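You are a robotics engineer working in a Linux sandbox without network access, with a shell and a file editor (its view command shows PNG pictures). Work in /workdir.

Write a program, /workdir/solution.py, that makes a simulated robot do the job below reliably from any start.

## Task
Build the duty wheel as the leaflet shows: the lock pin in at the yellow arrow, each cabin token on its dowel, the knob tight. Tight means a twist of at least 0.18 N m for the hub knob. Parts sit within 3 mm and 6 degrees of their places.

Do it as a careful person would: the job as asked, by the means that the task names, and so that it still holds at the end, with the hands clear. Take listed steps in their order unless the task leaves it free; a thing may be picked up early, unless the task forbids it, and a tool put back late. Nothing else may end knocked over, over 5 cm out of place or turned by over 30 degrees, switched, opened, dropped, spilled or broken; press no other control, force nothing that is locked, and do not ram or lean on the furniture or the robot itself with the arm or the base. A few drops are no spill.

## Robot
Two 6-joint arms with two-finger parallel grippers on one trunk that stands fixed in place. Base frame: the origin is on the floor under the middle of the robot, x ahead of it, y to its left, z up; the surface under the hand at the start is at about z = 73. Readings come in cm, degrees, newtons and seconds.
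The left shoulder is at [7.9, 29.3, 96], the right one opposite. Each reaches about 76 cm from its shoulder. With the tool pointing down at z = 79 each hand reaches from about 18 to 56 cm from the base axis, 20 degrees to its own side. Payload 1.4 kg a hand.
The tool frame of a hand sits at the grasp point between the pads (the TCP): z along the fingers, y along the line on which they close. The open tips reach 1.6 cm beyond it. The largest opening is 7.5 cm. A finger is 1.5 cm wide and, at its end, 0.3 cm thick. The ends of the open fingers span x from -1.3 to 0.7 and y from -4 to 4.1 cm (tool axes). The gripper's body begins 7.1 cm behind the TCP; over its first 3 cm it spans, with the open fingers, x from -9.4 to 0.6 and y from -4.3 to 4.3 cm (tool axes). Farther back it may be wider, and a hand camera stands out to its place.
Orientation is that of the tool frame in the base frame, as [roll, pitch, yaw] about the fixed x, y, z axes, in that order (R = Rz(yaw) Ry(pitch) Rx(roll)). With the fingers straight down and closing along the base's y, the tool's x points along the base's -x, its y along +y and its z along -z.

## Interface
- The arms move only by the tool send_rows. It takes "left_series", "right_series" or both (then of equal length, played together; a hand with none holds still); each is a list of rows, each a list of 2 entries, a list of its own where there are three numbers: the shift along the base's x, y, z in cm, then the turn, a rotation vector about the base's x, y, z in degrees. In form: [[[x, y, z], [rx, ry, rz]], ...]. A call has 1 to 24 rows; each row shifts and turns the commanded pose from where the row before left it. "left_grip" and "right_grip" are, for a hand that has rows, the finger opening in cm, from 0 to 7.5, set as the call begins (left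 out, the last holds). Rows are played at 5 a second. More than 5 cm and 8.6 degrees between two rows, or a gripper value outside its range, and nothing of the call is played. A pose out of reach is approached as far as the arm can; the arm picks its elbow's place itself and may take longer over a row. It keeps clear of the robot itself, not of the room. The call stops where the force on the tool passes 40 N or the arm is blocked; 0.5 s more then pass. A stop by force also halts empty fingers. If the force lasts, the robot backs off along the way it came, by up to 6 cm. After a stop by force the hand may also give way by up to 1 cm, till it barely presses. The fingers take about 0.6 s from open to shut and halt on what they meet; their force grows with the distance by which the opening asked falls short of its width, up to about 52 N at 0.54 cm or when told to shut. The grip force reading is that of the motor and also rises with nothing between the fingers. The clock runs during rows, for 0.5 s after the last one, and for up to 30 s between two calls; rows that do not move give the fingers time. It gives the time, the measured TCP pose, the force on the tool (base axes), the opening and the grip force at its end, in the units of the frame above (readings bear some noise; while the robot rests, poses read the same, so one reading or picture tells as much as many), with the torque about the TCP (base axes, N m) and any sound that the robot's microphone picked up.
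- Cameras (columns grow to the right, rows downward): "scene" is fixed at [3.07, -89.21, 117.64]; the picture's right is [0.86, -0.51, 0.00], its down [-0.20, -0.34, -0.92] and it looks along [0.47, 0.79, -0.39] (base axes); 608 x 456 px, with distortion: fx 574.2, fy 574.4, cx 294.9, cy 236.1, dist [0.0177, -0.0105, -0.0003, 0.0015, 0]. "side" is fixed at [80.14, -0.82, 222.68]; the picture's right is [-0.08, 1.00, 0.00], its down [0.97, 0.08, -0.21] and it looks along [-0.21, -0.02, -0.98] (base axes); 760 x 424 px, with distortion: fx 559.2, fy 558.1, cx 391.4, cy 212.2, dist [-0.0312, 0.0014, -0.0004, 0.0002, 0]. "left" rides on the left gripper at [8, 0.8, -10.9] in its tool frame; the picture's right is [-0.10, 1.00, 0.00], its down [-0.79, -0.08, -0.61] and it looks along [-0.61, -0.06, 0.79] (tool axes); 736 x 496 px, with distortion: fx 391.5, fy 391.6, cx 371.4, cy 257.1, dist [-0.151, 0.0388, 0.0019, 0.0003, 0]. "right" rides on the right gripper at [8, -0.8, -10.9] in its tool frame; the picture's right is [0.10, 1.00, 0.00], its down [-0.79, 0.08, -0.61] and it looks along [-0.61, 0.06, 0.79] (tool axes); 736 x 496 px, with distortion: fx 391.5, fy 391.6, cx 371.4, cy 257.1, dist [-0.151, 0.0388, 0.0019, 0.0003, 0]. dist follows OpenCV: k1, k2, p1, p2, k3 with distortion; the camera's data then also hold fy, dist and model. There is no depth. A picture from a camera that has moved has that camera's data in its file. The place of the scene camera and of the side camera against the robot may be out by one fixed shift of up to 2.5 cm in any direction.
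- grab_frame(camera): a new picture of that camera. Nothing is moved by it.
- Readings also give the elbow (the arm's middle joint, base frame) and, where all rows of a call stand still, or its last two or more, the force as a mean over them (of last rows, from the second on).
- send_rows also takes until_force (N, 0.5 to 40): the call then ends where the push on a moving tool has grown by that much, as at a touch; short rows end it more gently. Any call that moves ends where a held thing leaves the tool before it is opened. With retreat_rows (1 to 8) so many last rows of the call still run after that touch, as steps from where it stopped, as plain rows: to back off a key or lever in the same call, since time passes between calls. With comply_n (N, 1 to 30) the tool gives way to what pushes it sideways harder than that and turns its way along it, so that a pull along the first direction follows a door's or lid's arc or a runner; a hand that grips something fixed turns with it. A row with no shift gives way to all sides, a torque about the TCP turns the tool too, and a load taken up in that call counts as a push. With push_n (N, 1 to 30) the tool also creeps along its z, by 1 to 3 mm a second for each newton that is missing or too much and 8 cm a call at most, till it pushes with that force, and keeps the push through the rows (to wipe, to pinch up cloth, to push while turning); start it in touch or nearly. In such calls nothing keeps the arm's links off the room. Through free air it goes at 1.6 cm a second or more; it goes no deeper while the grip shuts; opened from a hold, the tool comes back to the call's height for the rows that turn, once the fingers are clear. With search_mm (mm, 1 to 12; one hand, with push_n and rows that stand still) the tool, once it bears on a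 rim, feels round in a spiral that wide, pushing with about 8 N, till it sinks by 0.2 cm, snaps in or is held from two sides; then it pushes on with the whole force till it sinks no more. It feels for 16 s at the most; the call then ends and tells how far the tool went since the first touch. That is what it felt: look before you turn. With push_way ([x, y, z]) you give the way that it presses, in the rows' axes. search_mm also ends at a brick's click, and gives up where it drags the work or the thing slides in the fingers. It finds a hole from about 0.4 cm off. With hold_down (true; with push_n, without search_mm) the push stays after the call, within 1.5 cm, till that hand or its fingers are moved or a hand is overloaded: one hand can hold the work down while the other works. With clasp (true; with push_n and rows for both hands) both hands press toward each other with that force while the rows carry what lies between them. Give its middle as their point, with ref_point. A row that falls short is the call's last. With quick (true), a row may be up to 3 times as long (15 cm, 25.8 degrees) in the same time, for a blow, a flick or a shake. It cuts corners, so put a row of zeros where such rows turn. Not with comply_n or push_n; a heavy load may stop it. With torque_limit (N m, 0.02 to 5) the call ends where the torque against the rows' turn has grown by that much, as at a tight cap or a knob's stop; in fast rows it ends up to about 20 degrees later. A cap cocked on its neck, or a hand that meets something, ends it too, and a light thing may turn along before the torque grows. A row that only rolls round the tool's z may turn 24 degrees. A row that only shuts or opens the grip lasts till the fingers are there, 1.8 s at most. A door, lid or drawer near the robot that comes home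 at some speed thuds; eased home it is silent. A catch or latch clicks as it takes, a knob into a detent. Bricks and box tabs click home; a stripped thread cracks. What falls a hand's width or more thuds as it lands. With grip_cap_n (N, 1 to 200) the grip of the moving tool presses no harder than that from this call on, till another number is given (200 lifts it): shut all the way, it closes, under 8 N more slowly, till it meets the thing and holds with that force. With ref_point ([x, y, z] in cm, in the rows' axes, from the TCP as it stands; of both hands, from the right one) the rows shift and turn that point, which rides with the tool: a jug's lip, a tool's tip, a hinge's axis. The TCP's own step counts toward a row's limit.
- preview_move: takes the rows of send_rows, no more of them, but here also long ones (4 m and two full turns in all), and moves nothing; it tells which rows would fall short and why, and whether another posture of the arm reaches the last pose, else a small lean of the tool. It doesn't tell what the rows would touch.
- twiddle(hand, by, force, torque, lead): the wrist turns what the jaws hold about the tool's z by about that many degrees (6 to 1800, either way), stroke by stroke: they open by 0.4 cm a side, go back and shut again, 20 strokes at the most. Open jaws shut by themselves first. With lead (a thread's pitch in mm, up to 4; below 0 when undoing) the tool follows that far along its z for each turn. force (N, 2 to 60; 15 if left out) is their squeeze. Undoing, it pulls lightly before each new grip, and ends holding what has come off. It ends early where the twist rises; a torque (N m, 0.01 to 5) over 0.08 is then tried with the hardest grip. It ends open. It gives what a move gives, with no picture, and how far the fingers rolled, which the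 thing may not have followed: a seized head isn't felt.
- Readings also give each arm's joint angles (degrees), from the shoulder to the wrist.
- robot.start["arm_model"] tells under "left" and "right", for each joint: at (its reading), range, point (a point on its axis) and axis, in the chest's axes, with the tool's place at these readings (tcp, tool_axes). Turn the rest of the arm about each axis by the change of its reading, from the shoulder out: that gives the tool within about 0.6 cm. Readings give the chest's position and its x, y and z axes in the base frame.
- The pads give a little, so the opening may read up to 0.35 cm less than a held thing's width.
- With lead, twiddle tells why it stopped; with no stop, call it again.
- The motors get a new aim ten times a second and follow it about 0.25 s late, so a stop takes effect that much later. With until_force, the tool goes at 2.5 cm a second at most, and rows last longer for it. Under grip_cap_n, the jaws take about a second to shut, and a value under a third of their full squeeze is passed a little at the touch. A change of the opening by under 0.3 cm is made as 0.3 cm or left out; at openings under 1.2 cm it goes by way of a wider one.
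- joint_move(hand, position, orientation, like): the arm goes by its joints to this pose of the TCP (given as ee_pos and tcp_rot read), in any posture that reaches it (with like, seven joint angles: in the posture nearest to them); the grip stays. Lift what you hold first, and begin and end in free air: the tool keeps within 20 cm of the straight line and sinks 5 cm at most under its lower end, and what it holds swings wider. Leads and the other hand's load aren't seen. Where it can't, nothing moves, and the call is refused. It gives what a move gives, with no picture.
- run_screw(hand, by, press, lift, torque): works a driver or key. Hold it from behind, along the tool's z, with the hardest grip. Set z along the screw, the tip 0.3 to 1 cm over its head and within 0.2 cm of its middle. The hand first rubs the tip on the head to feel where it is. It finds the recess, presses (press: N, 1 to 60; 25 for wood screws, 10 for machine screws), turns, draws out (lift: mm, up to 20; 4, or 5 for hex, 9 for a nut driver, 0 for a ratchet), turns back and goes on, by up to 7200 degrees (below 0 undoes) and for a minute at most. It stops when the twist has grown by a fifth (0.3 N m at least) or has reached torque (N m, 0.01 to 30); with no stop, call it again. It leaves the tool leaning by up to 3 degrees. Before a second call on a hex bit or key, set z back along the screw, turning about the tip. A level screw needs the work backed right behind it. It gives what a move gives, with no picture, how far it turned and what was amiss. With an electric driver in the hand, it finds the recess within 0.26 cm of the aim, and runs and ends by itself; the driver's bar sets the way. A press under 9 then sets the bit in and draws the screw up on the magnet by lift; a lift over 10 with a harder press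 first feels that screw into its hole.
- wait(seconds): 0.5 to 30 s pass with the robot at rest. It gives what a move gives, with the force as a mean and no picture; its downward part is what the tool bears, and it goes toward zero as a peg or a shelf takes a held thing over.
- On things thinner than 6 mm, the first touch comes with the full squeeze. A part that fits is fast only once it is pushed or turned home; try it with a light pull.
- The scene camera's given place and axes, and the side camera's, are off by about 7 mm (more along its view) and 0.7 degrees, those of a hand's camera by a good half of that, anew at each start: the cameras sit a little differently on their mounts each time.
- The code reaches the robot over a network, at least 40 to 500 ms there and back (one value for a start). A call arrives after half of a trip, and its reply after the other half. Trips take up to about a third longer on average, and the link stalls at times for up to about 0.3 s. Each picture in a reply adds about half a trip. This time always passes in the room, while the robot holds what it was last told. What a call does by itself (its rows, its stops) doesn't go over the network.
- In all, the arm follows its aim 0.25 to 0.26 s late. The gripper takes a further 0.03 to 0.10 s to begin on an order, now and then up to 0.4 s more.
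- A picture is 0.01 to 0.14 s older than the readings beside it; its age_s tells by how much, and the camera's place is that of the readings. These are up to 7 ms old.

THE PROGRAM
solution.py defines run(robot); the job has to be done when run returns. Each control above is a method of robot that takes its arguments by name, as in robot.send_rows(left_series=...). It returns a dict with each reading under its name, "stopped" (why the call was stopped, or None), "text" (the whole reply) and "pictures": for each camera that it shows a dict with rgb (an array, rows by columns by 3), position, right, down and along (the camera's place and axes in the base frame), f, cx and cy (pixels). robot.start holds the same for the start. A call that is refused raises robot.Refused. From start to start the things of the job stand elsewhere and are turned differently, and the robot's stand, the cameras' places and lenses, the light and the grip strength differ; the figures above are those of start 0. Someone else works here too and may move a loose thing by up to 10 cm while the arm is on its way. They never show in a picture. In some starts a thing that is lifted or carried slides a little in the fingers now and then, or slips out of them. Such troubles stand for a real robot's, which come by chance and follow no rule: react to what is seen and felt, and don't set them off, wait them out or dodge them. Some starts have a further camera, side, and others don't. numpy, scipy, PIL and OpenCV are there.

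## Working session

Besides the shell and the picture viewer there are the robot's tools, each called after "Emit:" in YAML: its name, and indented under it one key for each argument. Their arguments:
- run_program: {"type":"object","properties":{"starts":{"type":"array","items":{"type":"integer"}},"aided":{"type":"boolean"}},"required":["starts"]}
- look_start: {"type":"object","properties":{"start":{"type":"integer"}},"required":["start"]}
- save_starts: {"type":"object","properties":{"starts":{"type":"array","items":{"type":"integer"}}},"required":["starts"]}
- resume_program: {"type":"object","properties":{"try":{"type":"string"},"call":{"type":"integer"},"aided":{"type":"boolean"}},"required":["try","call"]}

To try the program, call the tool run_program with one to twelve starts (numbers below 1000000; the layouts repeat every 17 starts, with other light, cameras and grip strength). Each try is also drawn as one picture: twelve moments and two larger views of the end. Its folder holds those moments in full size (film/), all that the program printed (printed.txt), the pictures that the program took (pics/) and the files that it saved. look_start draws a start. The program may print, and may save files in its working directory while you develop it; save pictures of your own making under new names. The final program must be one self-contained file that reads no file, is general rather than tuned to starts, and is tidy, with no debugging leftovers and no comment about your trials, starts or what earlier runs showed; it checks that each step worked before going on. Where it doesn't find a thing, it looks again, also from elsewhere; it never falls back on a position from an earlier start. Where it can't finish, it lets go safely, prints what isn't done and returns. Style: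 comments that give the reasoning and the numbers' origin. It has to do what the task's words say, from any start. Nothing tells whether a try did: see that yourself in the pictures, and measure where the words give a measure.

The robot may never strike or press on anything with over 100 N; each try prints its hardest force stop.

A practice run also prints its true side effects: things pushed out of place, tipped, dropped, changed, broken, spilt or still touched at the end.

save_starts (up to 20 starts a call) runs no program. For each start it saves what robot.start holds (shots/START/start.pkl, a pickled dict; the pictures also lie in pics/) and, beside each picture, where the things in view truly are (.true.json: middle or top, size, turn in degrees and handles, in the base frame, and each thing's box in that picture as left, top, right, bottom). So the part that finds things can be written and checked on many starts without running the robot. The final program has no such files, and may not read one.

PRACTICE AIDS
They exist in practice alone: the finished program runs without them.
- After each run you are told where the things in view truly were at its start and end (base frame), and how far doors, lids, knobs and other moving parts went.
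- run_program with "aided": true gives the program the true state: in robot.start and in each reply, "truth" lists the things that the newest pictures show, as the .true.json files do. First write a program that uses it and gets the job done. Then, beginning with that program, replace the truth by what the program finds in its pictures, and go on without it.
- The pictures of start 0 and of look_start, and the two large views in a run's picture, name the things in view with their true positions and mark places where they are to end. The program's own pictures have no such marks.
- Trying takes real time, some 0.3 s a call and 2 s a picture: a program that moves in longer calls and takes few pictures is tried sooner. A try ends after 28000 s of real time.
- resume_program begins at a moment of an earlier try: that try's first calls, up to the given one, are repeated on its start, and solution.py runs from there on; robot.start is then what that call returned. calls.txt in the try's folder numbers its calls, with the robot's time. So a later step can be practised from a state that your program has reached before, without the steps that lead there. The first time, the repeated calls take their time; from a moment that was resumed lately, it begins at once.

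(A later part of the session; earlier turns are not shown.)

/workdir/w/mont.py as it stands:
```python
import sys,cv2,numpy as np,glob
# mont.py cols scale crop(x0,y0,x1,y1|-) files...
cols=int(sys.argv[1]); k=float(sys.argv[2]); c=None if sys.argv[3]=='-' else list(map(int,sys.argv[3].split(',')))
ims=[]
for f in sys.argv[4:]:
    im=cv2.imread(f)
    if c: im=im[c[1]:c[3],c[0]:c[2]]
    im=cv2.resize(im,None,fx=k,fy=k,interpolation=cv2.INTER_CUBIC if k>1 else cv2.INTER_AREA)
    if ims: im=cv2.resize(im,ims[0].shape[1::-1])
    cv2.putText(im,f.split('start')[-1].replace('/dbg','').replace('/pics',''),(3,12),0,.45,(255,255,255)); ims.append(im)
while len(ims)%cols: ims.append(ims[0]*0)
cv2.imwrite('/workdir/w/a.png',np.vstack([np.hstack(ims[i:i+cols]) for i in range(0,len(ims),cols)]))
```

```bash
cd /workdir && ls runs | tail -14 && awk '/CHECKPOINT put_knob1/,/CHECKPOINT put_knob4/' runs/040_start94/trace.txt | cut -c1-220
```

```text
038_start59
039_start74
040_start100
040_start71
040_start74
040_start85
040_start88
040_start89
040_start90
040_start92
040_start93
040_start94
040_start96
040_start98
[307 705s] CHECKPOINT put_knob1
[307 705s] ===== knob 1.09 left 30 -2.91 -43.92 None
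[309 709s] far [64.6  27.03 72.77] 0.82
[311 713s] near [64.74 27.06 72.73] 0.80 miss [-0.06  0.03 -0.18] J3 56
[313 718s] near [64.8  27.04 72.72] 0.82 miss [ 0.1  -0.11 -0.08] J3 55
[314 721s] grip 3.29 49.90
[315 723s] TROUBLE the left arm was stopped: stopped in row 8 (left hand): the held thing left the tool; the commanded pose is now the measured one
[320 734s] CHECKPOINT put_knob2
[322 738s] done knob [ 0.04 -0.02  0.03] 4.83 0.01 0.28
[324 742s] done knob [ 0.02  0.03 -0.19] 4.61 0.03 0.34
[327 751s] done knob [-0.06  0.07 -0.3 ] 4.50 0.01 0.28
[329 755s] done knob [-0.05 -0.07 -0.23] 4.57 0.00 0.25
[331 760s] ===== knob 1.37 left 35 0.96 -43.61 None
[333 764s] far [67.18 30.64 72.79] 0.82
[335 768s] near [67.31 30.67 72.73] 0.78 miss [-0.05 -0.09 -0.51] J3 54
[337 773s] near [67.38 30.66 72.71] 0.72 miss [ 0.08 -0.13 -0.1 ] J3 53
[338 776s] grip 3.29 49.90
[341 782s]   held [-0.02  0.03  0.1 ] up [ 0.13 -0.46] 0.97 86
[341 782s]   at [0.18 0.26 3.61] lean 0.25 wheel [52.2  -1.72 74.43] 0.38 0.93 575 F [4.0, -1.5, -1.2] J3 73
[343 787s]   held [-0.02  0.03  0.1 ] up [ 0.13 -0.46] 0.99 88
[343 787s]   at [-0.3  -0.34  1.6 ] lean 0.21 wheel [52.42 -1.34 74.21] 0.48 0.94 610 F [-0.4, 0.3, 1.6] J3 74
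[345 791s]   held [-0.02  0.03  0.1 ] up [ 0.13 -0.46] 0.97 86
[345 791s]   at [-0.14 -0.1   1.65] lean 0.23 wheel [52.43 -1.36 74.23] 0.44 0.94 613 F [-0.1, -0.6, 1.6] J3 75
[347 796s]   held [-0.02  0.03  0.1 ] up [ 0.13 -0.46] 0.85 75
[347 796s]   at [ 0.27 -0.28  0.96] lean 0.95 wheel [52.41 -1.3  74.16] 0.52 0.95 624 F [-0.6, -0.4, 4.3] J3 75
[347 796s] MISSED
[349 801s]   held [-0.02  0.03  0.1 ] up [ 0.13 -0.46] 0.98 86
[349 801s]   at [-0.03  0.01  1.72] lean 0.27 wheel [52.39 -1.33 74.21] 0.44 0.93 608 F [0.3, -0.5, 1.1] J3 74
[351 806s]   held [-0.02  0.03  0.1 ] up [ 0.13 -0.46] 0.80 70
[351 806s]   at [ 0.16 -0.2   0.99] lean 0.65 wheel [52.38 -1.29 74.15] 0.53 0.95 626 F [-1.3, 0.7, 3.3] J3 75
[355 813s] done knob [ 0.02 -0.23  0.16] 4.96 0.20 0.28
[358 822s] done knob [ 0.03 -0.03  0.07] 4.87 0.02 0.33
[360 826s] done knob [ 0.06  0.17 -0.28] 4.52 0.03 0.28
[363 836s] done knob [-0.14  0.08 -0.22] 4.58 0.12 0.33
[365 840s] done knob [ 0.01 -0.05 -0.25] 4.55 0.02 0.21
[365 840s] TROUBLE the knob did not stay in its place
[367 846s] CHECKPOINT put_knob3
[370 854s] done knob [ 0.02 -0.05  0.18] 4.98 0.02 0.31
[372 858s] done knob [ 0.06  0.19 -0.29] 4.51 0.03 0.29
[375 868s] done knob [-0.18  0.08 -0.25] 4.55 0.13 0.36
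[377 872s] done knob [ 0.02 -0.05 -0.26] 4.54 0.03 0.27
[417 967s] TROUBLE the knob is nowhere to be seen
[417 967s] CHECKPOINT put_knob4
```

```bash
cd /workdir && awk '/CHECKPOINT find_parts1/,/CHECKPOINT turn_arrow1/' runs/040_start92/trace.txt | cut -c1-200 | grep -v held | head -120
```

```text
[1 0s] CHECKPOINT find_parts1
[53 106s] calibration [3, 3] [0.02 0.06 0.1  0.08 0.08 0.13] [ 0.19 -1.41  0.67  0.75  1.35 -0.41] [-0.49 -0.65  1.22  1.26 -1.05  0.66]
[53 106s] calibration [10, 4] [0.07 0.11 0.12 0.35 0.12 0.18] [ 0.13 -1.09  0.76  0.29  1.27 -0.19] [-0.44 -0.14  0.9   1.25 -0.98  0.96]
[53 106s] calibration [10, 4] [0.06 0.11 0.12 0.35 0.12 0.18] [ 0.13 -1.09  0.75  0.29  1.27 -0.19] [-0.44 -0.14  0.9   1.26 -0.98  0.96]
[53 106s] stood 0.99 0.22 283 64 [-0.05 -0.25 -0.34 -2.48 -0.31 -0.96]
[53 106s] TROUBLE the board has been moved
[53 106s] CHECKPOINT find_parts2
[105 217s] calibration [3, 3] [0.05 0.09 0.06 0.09 0.04 0.1 ] [ 0.27 -0.79  0.16  0.49  1.14 -0.69] [-0.6  -0.75  0.17  2.32 -1.05  0.62]
[105 217s] calibration [12, 7] [0.08 0.12 0.11 0.31 0.14 0.13] [-0.17 -1.15  0.53  0.56  1.15 -0.16] [-0.07 -1.12  0.54  2.67 -0.68  0.42]
[105 217s] calibration [12, 7] [0.08 0.12 0.11 0.31 0.14 0.13] [-0.18 -1.15  0.53  0.56  1.15 -0.16] [-0.07 -1.12  0.54  2.66 -0.68  0.42]
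[105 217s] stood 0.98 0.99 319 320 [-0.09 -0.15 -0.01 -0.25  0.13 -0.07]
[105 217s] CHECKPOINT put_spacer1
[105 217s] ===== spacer 1.62 left 25 1.13 -27.77 None
[107 234s] far [61.5  30.01 72.75] 0.93
[109 238s] near [61.53 30.43 72.69] 0.94 miss [-0.01  0.48 -0.42] J3 65
[111 242s] near [61.55 30.41 72.69] 0.85 miss [ 0.14 -0.09  0.02] J3 66
[112 244s] grip 4.73 42.70
[115 249s]   at [-0.4  -0.18  7.46] lean 0.66 wheel [54.22  4.61 74.48] 0.17 0.93 139 F [3.9, -1.9, -0.8] J3 64
[117 253s]   at [-0.12 -0.14  5.9 ] lean 0.03 wheel [54.26  4.72 74.22] 0.17 0.95 152 F [0.5, -0.8, 2.2] J3 66
[119 257s]   at [0.05 0.02 3.62] lean 0.06 wheel [54.24  4.72 74.27] 0.28 0.89 168 F [-0.2, -0.3, 0.3] J3 68
[121 260s]   at [ 0.04  0.02 -0.08] lean 0.22 wheel [54.17  4.52 74.23] 0.10 0.73 138 F [-0.7, 1.6, 5.2] J3 70
[125 266s] done spacer [-0.    0.08 -0.02] -0.02 0.72 0.72
[125 266s] CHECKPOINT put_disc1
[125 266s] ===== disc 2.15 right 30 68.75 36.07 None
[131 284s] far [ 27.83 -29.78  72.75] 0.99
[133 288s] near [ 27.79 -29.66  72.6 ] 0.97 miss [ 0.18 -0.28  0.03] J3 154
[135 292s] near [ 27.77 -29.71  72.58] 0.96 miss [-0.07 -0.06  0.08] J3 155
[136 294s] grip 3.11 44.20
[139 300s]   at [ 0.44 -0.34  6.15] lean 3.66 wheel [53.16  4.94 74.83] 3.18 0.58 127 F [-2.2, -1.9, -2.4] J3 50
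[141 304s]   at [-0.5  -0.03  4.43] lean 0.93 wheel [53.16  4.94 74.83] 3.18 0.58 127 F [1.2, 0.1, -0.9] J3 60
[143 307s]   at [-0.34 -0.01  4.44] lean 0.50 wheel [53.16  4.94 74.83] 3.18 0.58 127 F [1.0, 1.6, -0.4] J3 60
[145 311s]   at [-0.25  0.18  4.78] lean 0.25 wheel [53.16  4.94 74.83] 3.18 0.58 127 F [0.9, 0.0, -1.0] J3 59
[147 315s]   at [0.02 0.24 3.58] lean 0.73 wheel [53.16  4.94 74.83] 3.18 0.58 127 F [1.2, 0.3, 0.9] J3 62
[149 318s]   at [0.23 0.2  3.54] lean 1.05 wheel [53.16  4.94 74.83] 3.18 0.58 127 F [-0.6, -0.5, 3.0] J3 62
[149 318s] ROCK
[151 322s]   at [0.22 0.16 3.57] lean 1.50 wheel [53.16  4.94 74.83] 3.18 0.58 127 F [-2.8, -1.1, 2.0] J3 63
[151 322s] ROCK
[153 326s]   at [-0.    0.14  3.57] lean 1.51 wheel [53.16  4.94 74.83] 3.18 0.58 127 F [-3.7, -3.1, -0.2] J3 64
[153 326s] ROCK
[155 330s]   at [-0.08  0.04  3.56] lean 1.39 wheel [53.16  4.94 74.83] 3.18 0.58 127 F [-4.0, -2.7, 1.5] J3 64
[158 334s]   at [ 0.56 -0.89  6.43] lean 3.37 wheel [53.16  4.94 74.83] 3.18 0.58 127 F [-4.5, -4.0, -2.0] J3 52
[160 337s]   at [-0.24  0.13  4.78] lean 0.24 wheel [53.16  4.94 74.83] 3.18 0.58 127 F [0.2, 0.1, -0.1] J3 59
[162 342s]   at [-0.01  0.31  3.57] lean 0.73 wheel [53.16  4.94 74.83] 3.18 0.58 127 F [-0.2, -0.9, 1.1] J3 61
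[164 344s]   at [0.32 0.18 3.53] lean 1.14 wheel [53.16  4.94 74.83] 3.18 0.58 127 F [-2.6, -1.2, 5.3] J3 62
[164 344s] ROCK
[166 348s]   at [0.23 0.24 3.6 ] lean 1.50 wheel [53.16  4.94 74.83] 3.18 0.58 127 F [-3.0, -2.9, 1.2] J3 63
[166 348s] ROCK
[168 352s]   at [0.17 0.15 3.58] lean 1.66 wheel [53.16  4.94 74.83] 3.18 0.58 127 F [-2.0, -1.2, 1.2] J3 63
[168 352s] ROCK
[170 356s]   at [0.1  0.13 3.59] lean 1.88 wheel [53.16  4.94 74.83] 3.18 0.58 127 F [-3.6, -2.7, 0.8] J3 64
[173 360s]   at [ 0.61 -0.94  6.56] lean 2.99 wheel [53.16  4.94 74.83] 3.18 0.58 127 F [-4.9, -2.9, -1.9] J3 53
[175 364s]   at [-0.19  0.02  4.47] lean 0.34 wheel [53.16  4.94 74.83] 3.18 0.58 127 F [0.8, 0.1, -1.8] J3 59
[177 368s]   at [-0.3   0.1   4.28] lean 0.35 wheel [53.16  4.94 74.83] 3.18 0.58 127 F [2.3, 1.3, -1.4] J3 60
[179 371s]   at [-0.09  0.18  5.12] lean 0.09 wheel [53.16  4.94 74.83] 3.18 0.58 127 F [1.3, 1.2, -0.8] J3 58
[181 376s]   at [0.04 0.24 3.62] lean 0.85 wheel [53.16  4.94 74.83] 3.18 0.58 127 F [0.8, 0.6, 0.2] J3 62
[183 378s]   at [0.24 0.3  3.57] lean 1.37 wheel [53.16  4.94 74.83] 3.18 0.58 127 F [0.4, -0.1, 3.7] J3 62
[183 378s] ROCK
[185 382s]   at [0.03 0.15 3.63] lean 1.38 wheel [53.16  4.94 74.83] 3.18 0.58 127 F [-3.3, -2.2, 0.1] J3 63
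[185 382s] ROCK
[187 386s]   at [-0.14 -0.07  3.62] lean 1.10 wheel [53.16  4.94 74.83] 3.18 0.58 127 F [-4.1, -2.7, -1.0] J3 64
[187 386s] ROCK
[189 390s]   at [-0.23 -0.16  3.59] lean 1.28 wheel [53.16  4.94 74.83] 3.18 0.58 127 F [-3.7, -2.8, -0.4] J3 65
[192 394s]   at [ 0.86 -0.76  7.35] lean 2.54 wheel [53.16  4.94 74.83] 3.18 0.58 127 F [-5.5, -3.6, -1.2] J3 51
[194 398s]   at [-0.34  0.01  4.04] lean 0.69 wheel [53.16  4.94 74.83] 3.18 0.58 127 F [2.0, 1.5, -0.4] J3 59
[196 401s]   at [-0.33  0.02  4.29] lean 0.74 wheel [53.16  4.94 74.83] 3.18 0.58 127 F [0.9, 0.4, -1.2] J3 59
[198 405s]   at [-0.47 -0.    3.85] lean 0.80 wheel [53.16  4.94 74.83] 3.18 0.58 127 F [2.0, 2.1, -2.1] J3 60
[200 409s]   at [-0.17  0.04  4.54] lean 0.44 wheel [53.16  4.94 74.83] 3.18 0.58 127 F [2.5, 1.6, -0.1] J3 58
[202 413s]   at [0.07 0.31 3.61] lean 0.66 wheel [53.16  4.94 74.83] 3.18 0.58 127 F [0.5, -0.1, 4.5] J3 61
[204 415s]   at [0.26 0.31 3.6 ] lean 1.10 wheel [53.16  4.94 74.83] 3.18 0.58 127 F [0.7, 1.4, 7.9] J3 61
[204 415s] ROCK
[206 419s]   at [0.21 0.27 3.62] lean 1.78 wheel [53.16  4.94 74.83] 3.18 0.58 127 F [-2.5, -1.4, 1.6] J3 63
[206 419s] ROCK
[208 423s]   at [-0.27 -0.08  3.62] lean 0.60 wheel [53.16  4.94 74.83] 3.18 0.58 127 F [-3.5, -2.0, -0.5] J3 63
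[208 423s] ROCK
[210 427s]   at [-0.23 -0.11  3.62] lean 0.94 wheel [53.16  4.94 74.83] 3.18 0.58 127 F [-2.9, -1.7, 0.6] J3 64
[211 429s] TROUBLE the disc does not go home
[220 448s] CHECKPOINT put_disc2
[220 448s] ===== disc 1.90 right 30 59.55 31.07 None
[225 461s] far [ 27.81 -29.88  72.73] 0.99
[227 465s] near [ 27.78 -29.79  72.58] 0.97 miss [ 0.21 -0.38  0.13] J3 157
[229 468s] near [ 27.77 -29.78  72.55] 0.96 miss [ 0.08 -0.03  0.05] J3 158
[230 470s] grip 3.15 44.20
[233 477s]   at [-0.   -0.01  6.21] lean 2.32 wheel [53.49  4.46 74.79] 2.20 0.57 108 F [-4.5, -2.3, -1.9] J3 52
[235 480s]   at [-0.43 -0.25  4.36] lean 1.23 wheel [53.49  4.46 74.79] 2.20 0.57 108 F [0.7, 0.5, -0.5] J3 59
[237 484s]   at [-0.32 -0.14  4.22] lean 0.73 wheel [53.49  4.46 74.79] 2.20 0.57 108 F [1.5, 0.7, -0.5] J3 60
[239 488s]   at [-0.34 -0.1   4.43] lean 0.62 wheel [53.49  4.46 74.79] 2.20 0.57 108 F [1.6, 1.6, -1.1] J3 60
[241 491s]   at [-0.2   0.05  4.37] lean 0.14 wheel [53.49  4.46 74.79] 2.20 0.57 108 F [1.3, 1.1, -0.3] J3 60
[243 496s]   at [0.02 0.11 3.68] lean 0.84 wheel [53.49  4.46 74.79] 2.20 0.57 108 F [0.8, -0.6, 0.5] J3 62
[245 498s]   at [ 0.11 -0.02  3.65] lean 0.84 wheel [53.49  4.46 74.79] 2.20 0.57 108 F [-2.1, -1.2, 1.8] J3 63
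[245 498s] ROCK
[247 502s]   at [ 0.02 -0.    3.67] lean 1.20 wheel [53.49  4.46 74.79] 2.20 0.57 108 F [-3.4, -2.7, -0.6] J3 64
[247 502s] ROCK
[249 506s]   at [-0.18 -0.2   3.67] lean 0.80 wheel [53.49  4.46 74.79] 2.20 0.57 108 F [-3.5, -3.2, 0.2] J3 64
[249 506s] ROCK
[251 510s]   at [-0.2  -0.2   3.67] lean 1.07 wheel [53.49  4.46 74.79] 2.20 0.57 108 F [-2.4, -1.3, 1.3] J3 65
[254 514s]   at [ 0.38 -0.24  7.09] lean 1.91 wheel [53.49  4.46 74.79] 2.20 0.57 108 F [-4.6, -3.7, -1.6] J3 53
[256 518s]   at [-0.21  0.    4.78] lean 0.28 wheel [53.49  4.46 74.79] 2.20 0.57 108 F [1.9, 2.4, -0.2] J3 59
[258 522s]   at [0.09 0.11 3.68] lean 0.82 wheel [53.49  4.46 74.79] 2.20 0.57 108 F [-0.2, 0.1, 3.2] J3 62
[260 524s]   at [0.25 0.14 3.65] lean 1.15 wheel [53.49  4.46 74.79] 2.20 0.57 108 F [0.7, -0.3, 3.1] J3 62
[260 524s] ROCK
[262 528s]   at [0.36 0.18 2.94] lean 1.72 wheel [53.49  4.46 74.79] 2.20 0.57 108 F [-1.3, -0.7, -1.5] J3 64
[264 530s]   at [0.33 0.18 2.99] lean 1.44 wheel [53.49  4.46 74.79] 2.20 0.57 108 F [-2.7, -1.5, -1.5] J3 63
[264 530s] ROCK
[266 535s]   at [0.31 0.2  2.87] lean 1.85 wheel [53.49  4.46 74.79] 2.20 0.57 108 F [-1.9, -2.4, -2.5] J3 64
[266 535s] ROCK
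[268 539s]   at [0.31 0.19 3.04] lean 2.24 wheel [53.49  4.46 74.79] 2.20 0.57 108 F [-2.5, -1.8, -2.8] J3 65
[271 543s]   at [ 0.43 -0.25  7.27] lean 1.43 wheel [53.49  4.46 74.79] 2.20 0.57 108 F [-4.8, -3.6, -2.4] J3 52
[273 546s]   at [-0.12 -0.01  4.79] lean 0.19 wheel [53.49  4.46 74.79] 2.20 0.57 108 F [1.9, 1.3, -1.3] J3 59
[275 551s]   at [0.09 0.18 3.67] lean 0.86 wheel [53.49  4.46 74.79] 2.20 0.57 108 F [0.5, -0.3, 3.3] J3 62
[277 553s]   at [0.22 0.14 3.65] lean 1.06 wheel [53.49  4.46 74.79] 2.20 0.57 108 F [-0.8, 0.4, 7.0] J3 62
[277 553s] ROCK
[279 557s]   at [0.31 0.2  3.15] lean 1.72 wheel [53.49  4.46 74.79] 2.20 0.57 108 F [-0.8, -1.5, -1.9] J3 64
[281 559s]   at [0.32 0.17 3.1 ] lean 1.60 wheel [53.49  4.46 74.79] 2.20 0.57 108 F [-2.4, -3.0, -1.3] J3 63
[281 559s] ROCK
[283 563s]   at [0.32 0.15 3.15] lean 1.84 wheel [53.49  4.46 74.79] 2.20 0.57 108 F [-2.0, -2.1, -2.6] J3 64
[283 563s] ROCK
[285 567s]   at [0.33 0.17 2.9 ] lean 2.40 wheel [53.49  4.46 74.79] 2.20 0.57 108 F [-1.4, -1.7, -0.9] J3 65
[288 572s]   at [ 0.3  -0.28  7.13] lean 1.63 wheel [53.49  4.46 74.79] 2.20 0.57 108 F [-4.7, -3.1, -1.4] J3 52
[290 575s]   at [-0.19 -0.01  4.34] lean 0.60 wheel [53.49  4.46 74.79] 2.20 0.57 108 F [1.8, 1.7, -1.5] J3 59
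[292 579s]   at [-0.26 -0.06  4.4 ] lean 0.55 wheel [53.49  4.46 74.79] 2.20 0.57 108 F [1.4, 0.9, 0.2] J3 59
```

```bash
cd /workdir && grep -n -E "TROUBLE|CHECKPOINT|=====|screw|settle|stood|moved" runs/040_start93/trace.txt | cut -c1-260; grep -h stood runs/040_start*/trace.txt
```

```text
1:[1 0s] CHECKPOINT find_parts1
5:[53 121s] stood 0.95 0.95 288 290 [ 0.03  0.05 -0.01 -0.   -0.03  0.18]
6:[53 121s] CHECKPOINT put_spacer1
7:[53 121s] ===== spacer 1.62 left 25 -10.43 -37.00 None
25:[77 182s] CHECKPOINT put_disc1
26:[77 182s] ===== disc 1.18 right 20 -53.25 62.49 None
31:[89 216s] TROUBLE the right arm was stopped: stopped in row 8 (right hand): the held thing left the tool; the commanded pose is now the measured one
32:[94 226s] CHECKPOINT put_disc2
33:[98 230s] ===== disc 1.03 right 20 -51.34 63.42 None
60:[133 308s] CHECKPOINT turn_arrow1
62:[137 320s]    settle [-0.02 -0.04 -0.12] [33.21 51.62 72.59 35.87 -1.81 -4.99] [-0.05  0.28 -0.28  0.25  0.03 -0.11] [ 1.  1.  1. -1.  1.  1.] [ 0.23  1.6   0.99 -1.43  1.07  0.87] [0.4, 0.0, 1.9]
66:[144 332s] CHECKPOINT put_pin1
67:[144 332s] ===== pin 1.61 right 47 4.31 28.07 None
85:[170 388s] CHECKPOINT put_blue1
86:[170 388s] ===== blue 0.50 left -15 -3.50 -54.56 [28.  1. 73.]
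92:[187 435s] CHECKPOINT put_blue2
93:[187 435s] ===== blue 1.13 right 25 61.90 26.80 None
107:[208 483s] CHECKPOINT put_yellow1
108:[208 483s] ===== yellow 1.41 left 30 -14.29 -42.09 None
111:[215 501s] TROUBLE the yellow is not where it was
112:[217 506s] CHECKPOINT put_yellow2
113:[219 509s] ===== yellow 1.41 left 30 -14.64 -42.09 None
127:[239 552s] CHECKPOINT put_red1
128:[239 552s] ===== red 1.19 left 15 45.36 -43.86 None
142:[259 599s] CHECKPOINT put_green1
143:[259 599s] ===== green 0.76 left 8 -60.67 -37.93 None
160:[283 652s] CHECKPOINT put_purple1
161:[283 652s] ===== purple 0.82 left 15 21.51 -30.95 None
175:[303 697s] CHECKPOINT put_orange1
176:[303 697s] ===== orange 1.34 left 30 2.45 -31.01 None
190:[323 741s] CHECKPOINT put_collar1
191:[323 741s] ===== collar 1.36 left 40 -4.44 -37.09 None
207:[345 787s] CHECKPOINT put_knob1
208:[345 787s] ===== knob 0.88 left 25 3.88 -41.96 None
227:[369 842s] CHECKPOINT tighten_knob1
228:[369 842s] screw right 20 -47.16 112.84
230:[375 864s]    settle [ 0.03 -0.    0.14] [31.35 61.44 45.56 69.91 19.77 80.95] [ 0.   -0.76  1.15 -0.8  -0.05  0.12] [ 1.  1. -1. -1.  1.  1.] [ 0.43  2.05 -1.57 -0.83  1.06  0.79] [-5.6, -3.3, -0.6]
238:[387 897s]    settle [0.31 0.11 0.7 ] [30.93 60.76 47.23 69.08 19.79 81.4 ] [-0.01 -0.99  0.3  -0.4  -0.14  0.06] [ 1.  1.  1. -1.  1.  1.] [ 0.48  1.82  0.95 -0.97  1.1   0.84] [2.2, -0.7, 1.4]
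239:[388 902s]    settle [0.37 0.21 1.14] [30.93 60.76 47.23 69.08 19.79 81.4 ] [-0.03 -0.95 -0.76  0.52  0.04  0.09] [ 1.  1.  1. -1.  1.  1.] [ 0.47  0.93  1.22 -1.33  0.97  0.9 ] [2.7, 1.7, 0.4]
240:[389 906s]    settle [0.2  0.11 0.56] [30.93 60.76 47.23 69.08 19.79 81.4 ] [-0.04 -0.83  0.33 -0.33  0.06 -0.03] [ 1.  1.  1. -1.  1.  1.] [ 0.44  0.08  0.53 -0.86  1.01  0.98] [3.5, 0.9, 0.3]
241:[390 911s]    settle [0.25 0.14 0.73] [30.93 60.76 47.23 69.08 19.79 81.4 ] [-0.03 -0.63 -0.43  0.23  0.06 -0.04] [ 1.  1.  1. -1.  1.  1.] [ 0.41  0.    0.83 -1.17  1.07  0.95] [3.3, 1.0, 0.6]
242:[390 911s] TROUBLE the right hand does not get to its place
243:[392 916s] CHECKPOINT tighten_knob2
244:[392 916s] screw right 25 -46.68 113.32
246:[396 928s]    settle [-0.04 -0.11  0.54] [29.12 61.31 46.09 69.9  24.86 83.61] [-0.01 -0.62 -0.08  0.63 -0.2  -0.05] [ 1.  1.  1. -1.  1.  1.] [ 0.36  1.15  0.44 -1.46  1.14  0.9 ] [2.3, 0.8, 0.4]
247:[397 933s]    settle [-0.05 -0.01 -0.38] [29.12 61.31 46.09 69.9  24.86 83.61] [-0.01 -0.32  1.49 -1.29  0.05 -0.02] [ 1.  1.  1. -1.  1.  1.] [ 0.35  0.6   0.37 -0.89  0.96  0.86] [0.7, -0.2, 0.6]
248:[398 937s]    settle [-0.03 -0.05  0.25] [29.12 61.31 46.09 69.9  24.86 83.61] [-0.01 -0.52  0.42 -0.04 -0.05 -0.02] [ 1.  1.  1. -1.  1.  1.] [ 0.35  0.31  1.72 -2.05  1.    0.84] [1.5, -0.2, 0.2]
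256:[411 971s]    settle [-0.24 -0.11 -0.72] [29.15 60.3  48.81 68.17 24.86 83.57] [-0.01  0.49  0.68 -0.47  0.08 -0.07] [ 1.  1.  1. -1.  1.  1.] [ 0.35  0.71  0.25 -0.92  0.93  1.05] [0.5, 0.6, 0.5]
257:[412 975s]    settle [ 0.02 -0.04 -0.25] [29.15 60.3  48.81 68.17 24.86 83.57] [-0.04  0.42 -0.25  0.01 -0.01 -0.14] [ 1.  1.  1. -1.  1.  1.] [ 0.34  1.15  0.87 -1.34  1.    0.99] [-0.5, 0.2, 0.9]
316:[520 1254s] CHECKPOINT look_over1
[54 114s] stood 0.99 1.00 251 254 [-0.07 -0.08 -0.   -0.14  0.15 -0.13]
[56 120s] stood 0.99 0.99 305 309 [-0.02  0.01 -0.02 -0.03  0.04  0.12]
[54 120s] stood 0.97 0.96 260 256 [ 0.01  0.2  -0.08  0.23 -0.12  0.17]
[54 104s] stood 0.95 0.94 257 256 [ 0.01 -0.01 -0.   -0.11  0.04  0.04]
[55 107s] stood 1.00 1.00 300 304 [ 0.01  0.1   0.    0.09 -0.03  0.22]
[53 110s] stood 0.93 0.94 246 246 [-0.02  0.21 -0.04  0.28  0.    0.15]
[55 125s] stood 0.99 0.99 308 309 [-0.   -0.11  0.02 -0.1  -0.05 -0.1 ]
[53 106s] stood 0.99 0.22 283 64 [-0.05 -0.25 -0.34 -2.48 -0.31 -0.96]
[105 217s] stood 0.98 0.99 319 320 [-0.09 -0.15 -0.01 -0.25  0.13 -0.07]
[53 121s] stood 0.95 0.95 288 290 [ 0.03  0.05 -0.01 -0.   -0.03  0.18]
[53 120s] stood 0.97 0.97 297 297 [ 0.04  0.2  -0.02  0.21 -0.04  0.12]
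[56 119s] stood 0.96 0.96 345 337 [-0.04 -0.01  0.03  0.02  0.01 -0.02]
[53 103s] stood 0.97 0.97 292 294 [ 0.02 -0.01  0.02 -0.05  0.03  0.14]
```

```bash
cd /workdir && python w/mont.py 3 0.8 - runs/040_start94/dbg/{0345,0347,0351,0355,0358,0363}.jpg && cp w/a.png /tmp/a94.png; ls runs/040_start92/dbg | grep jpg | head -30 | tr '\n' ' '; python w/mont.py 3 0.8 - runs/040_start92/dbg/{0115,0121,0125,0129,0139,0223}.jpg; cp w/a.png /tmp/a92.png
```

```text
0107.jpg 0109.jpg 0111.jpg 0115.jpg 0117.jpg 0119.jpg 0121.jpg 0125.jpg 0129.jpg 0131.jpg 0133.jpg 0135.jpg 0139.jpg 0141.jpg 0143.jpg 0145.jpg 0147.jpg 0149.jpg 0151.jpg 0153.jpg 0155.jpg 0158.jpg 0160.jpg 0162.jpg 0164.jpg 0166.jpg 0168.jpg 0170.jpg 0173.jpg 0175.jpg 
```

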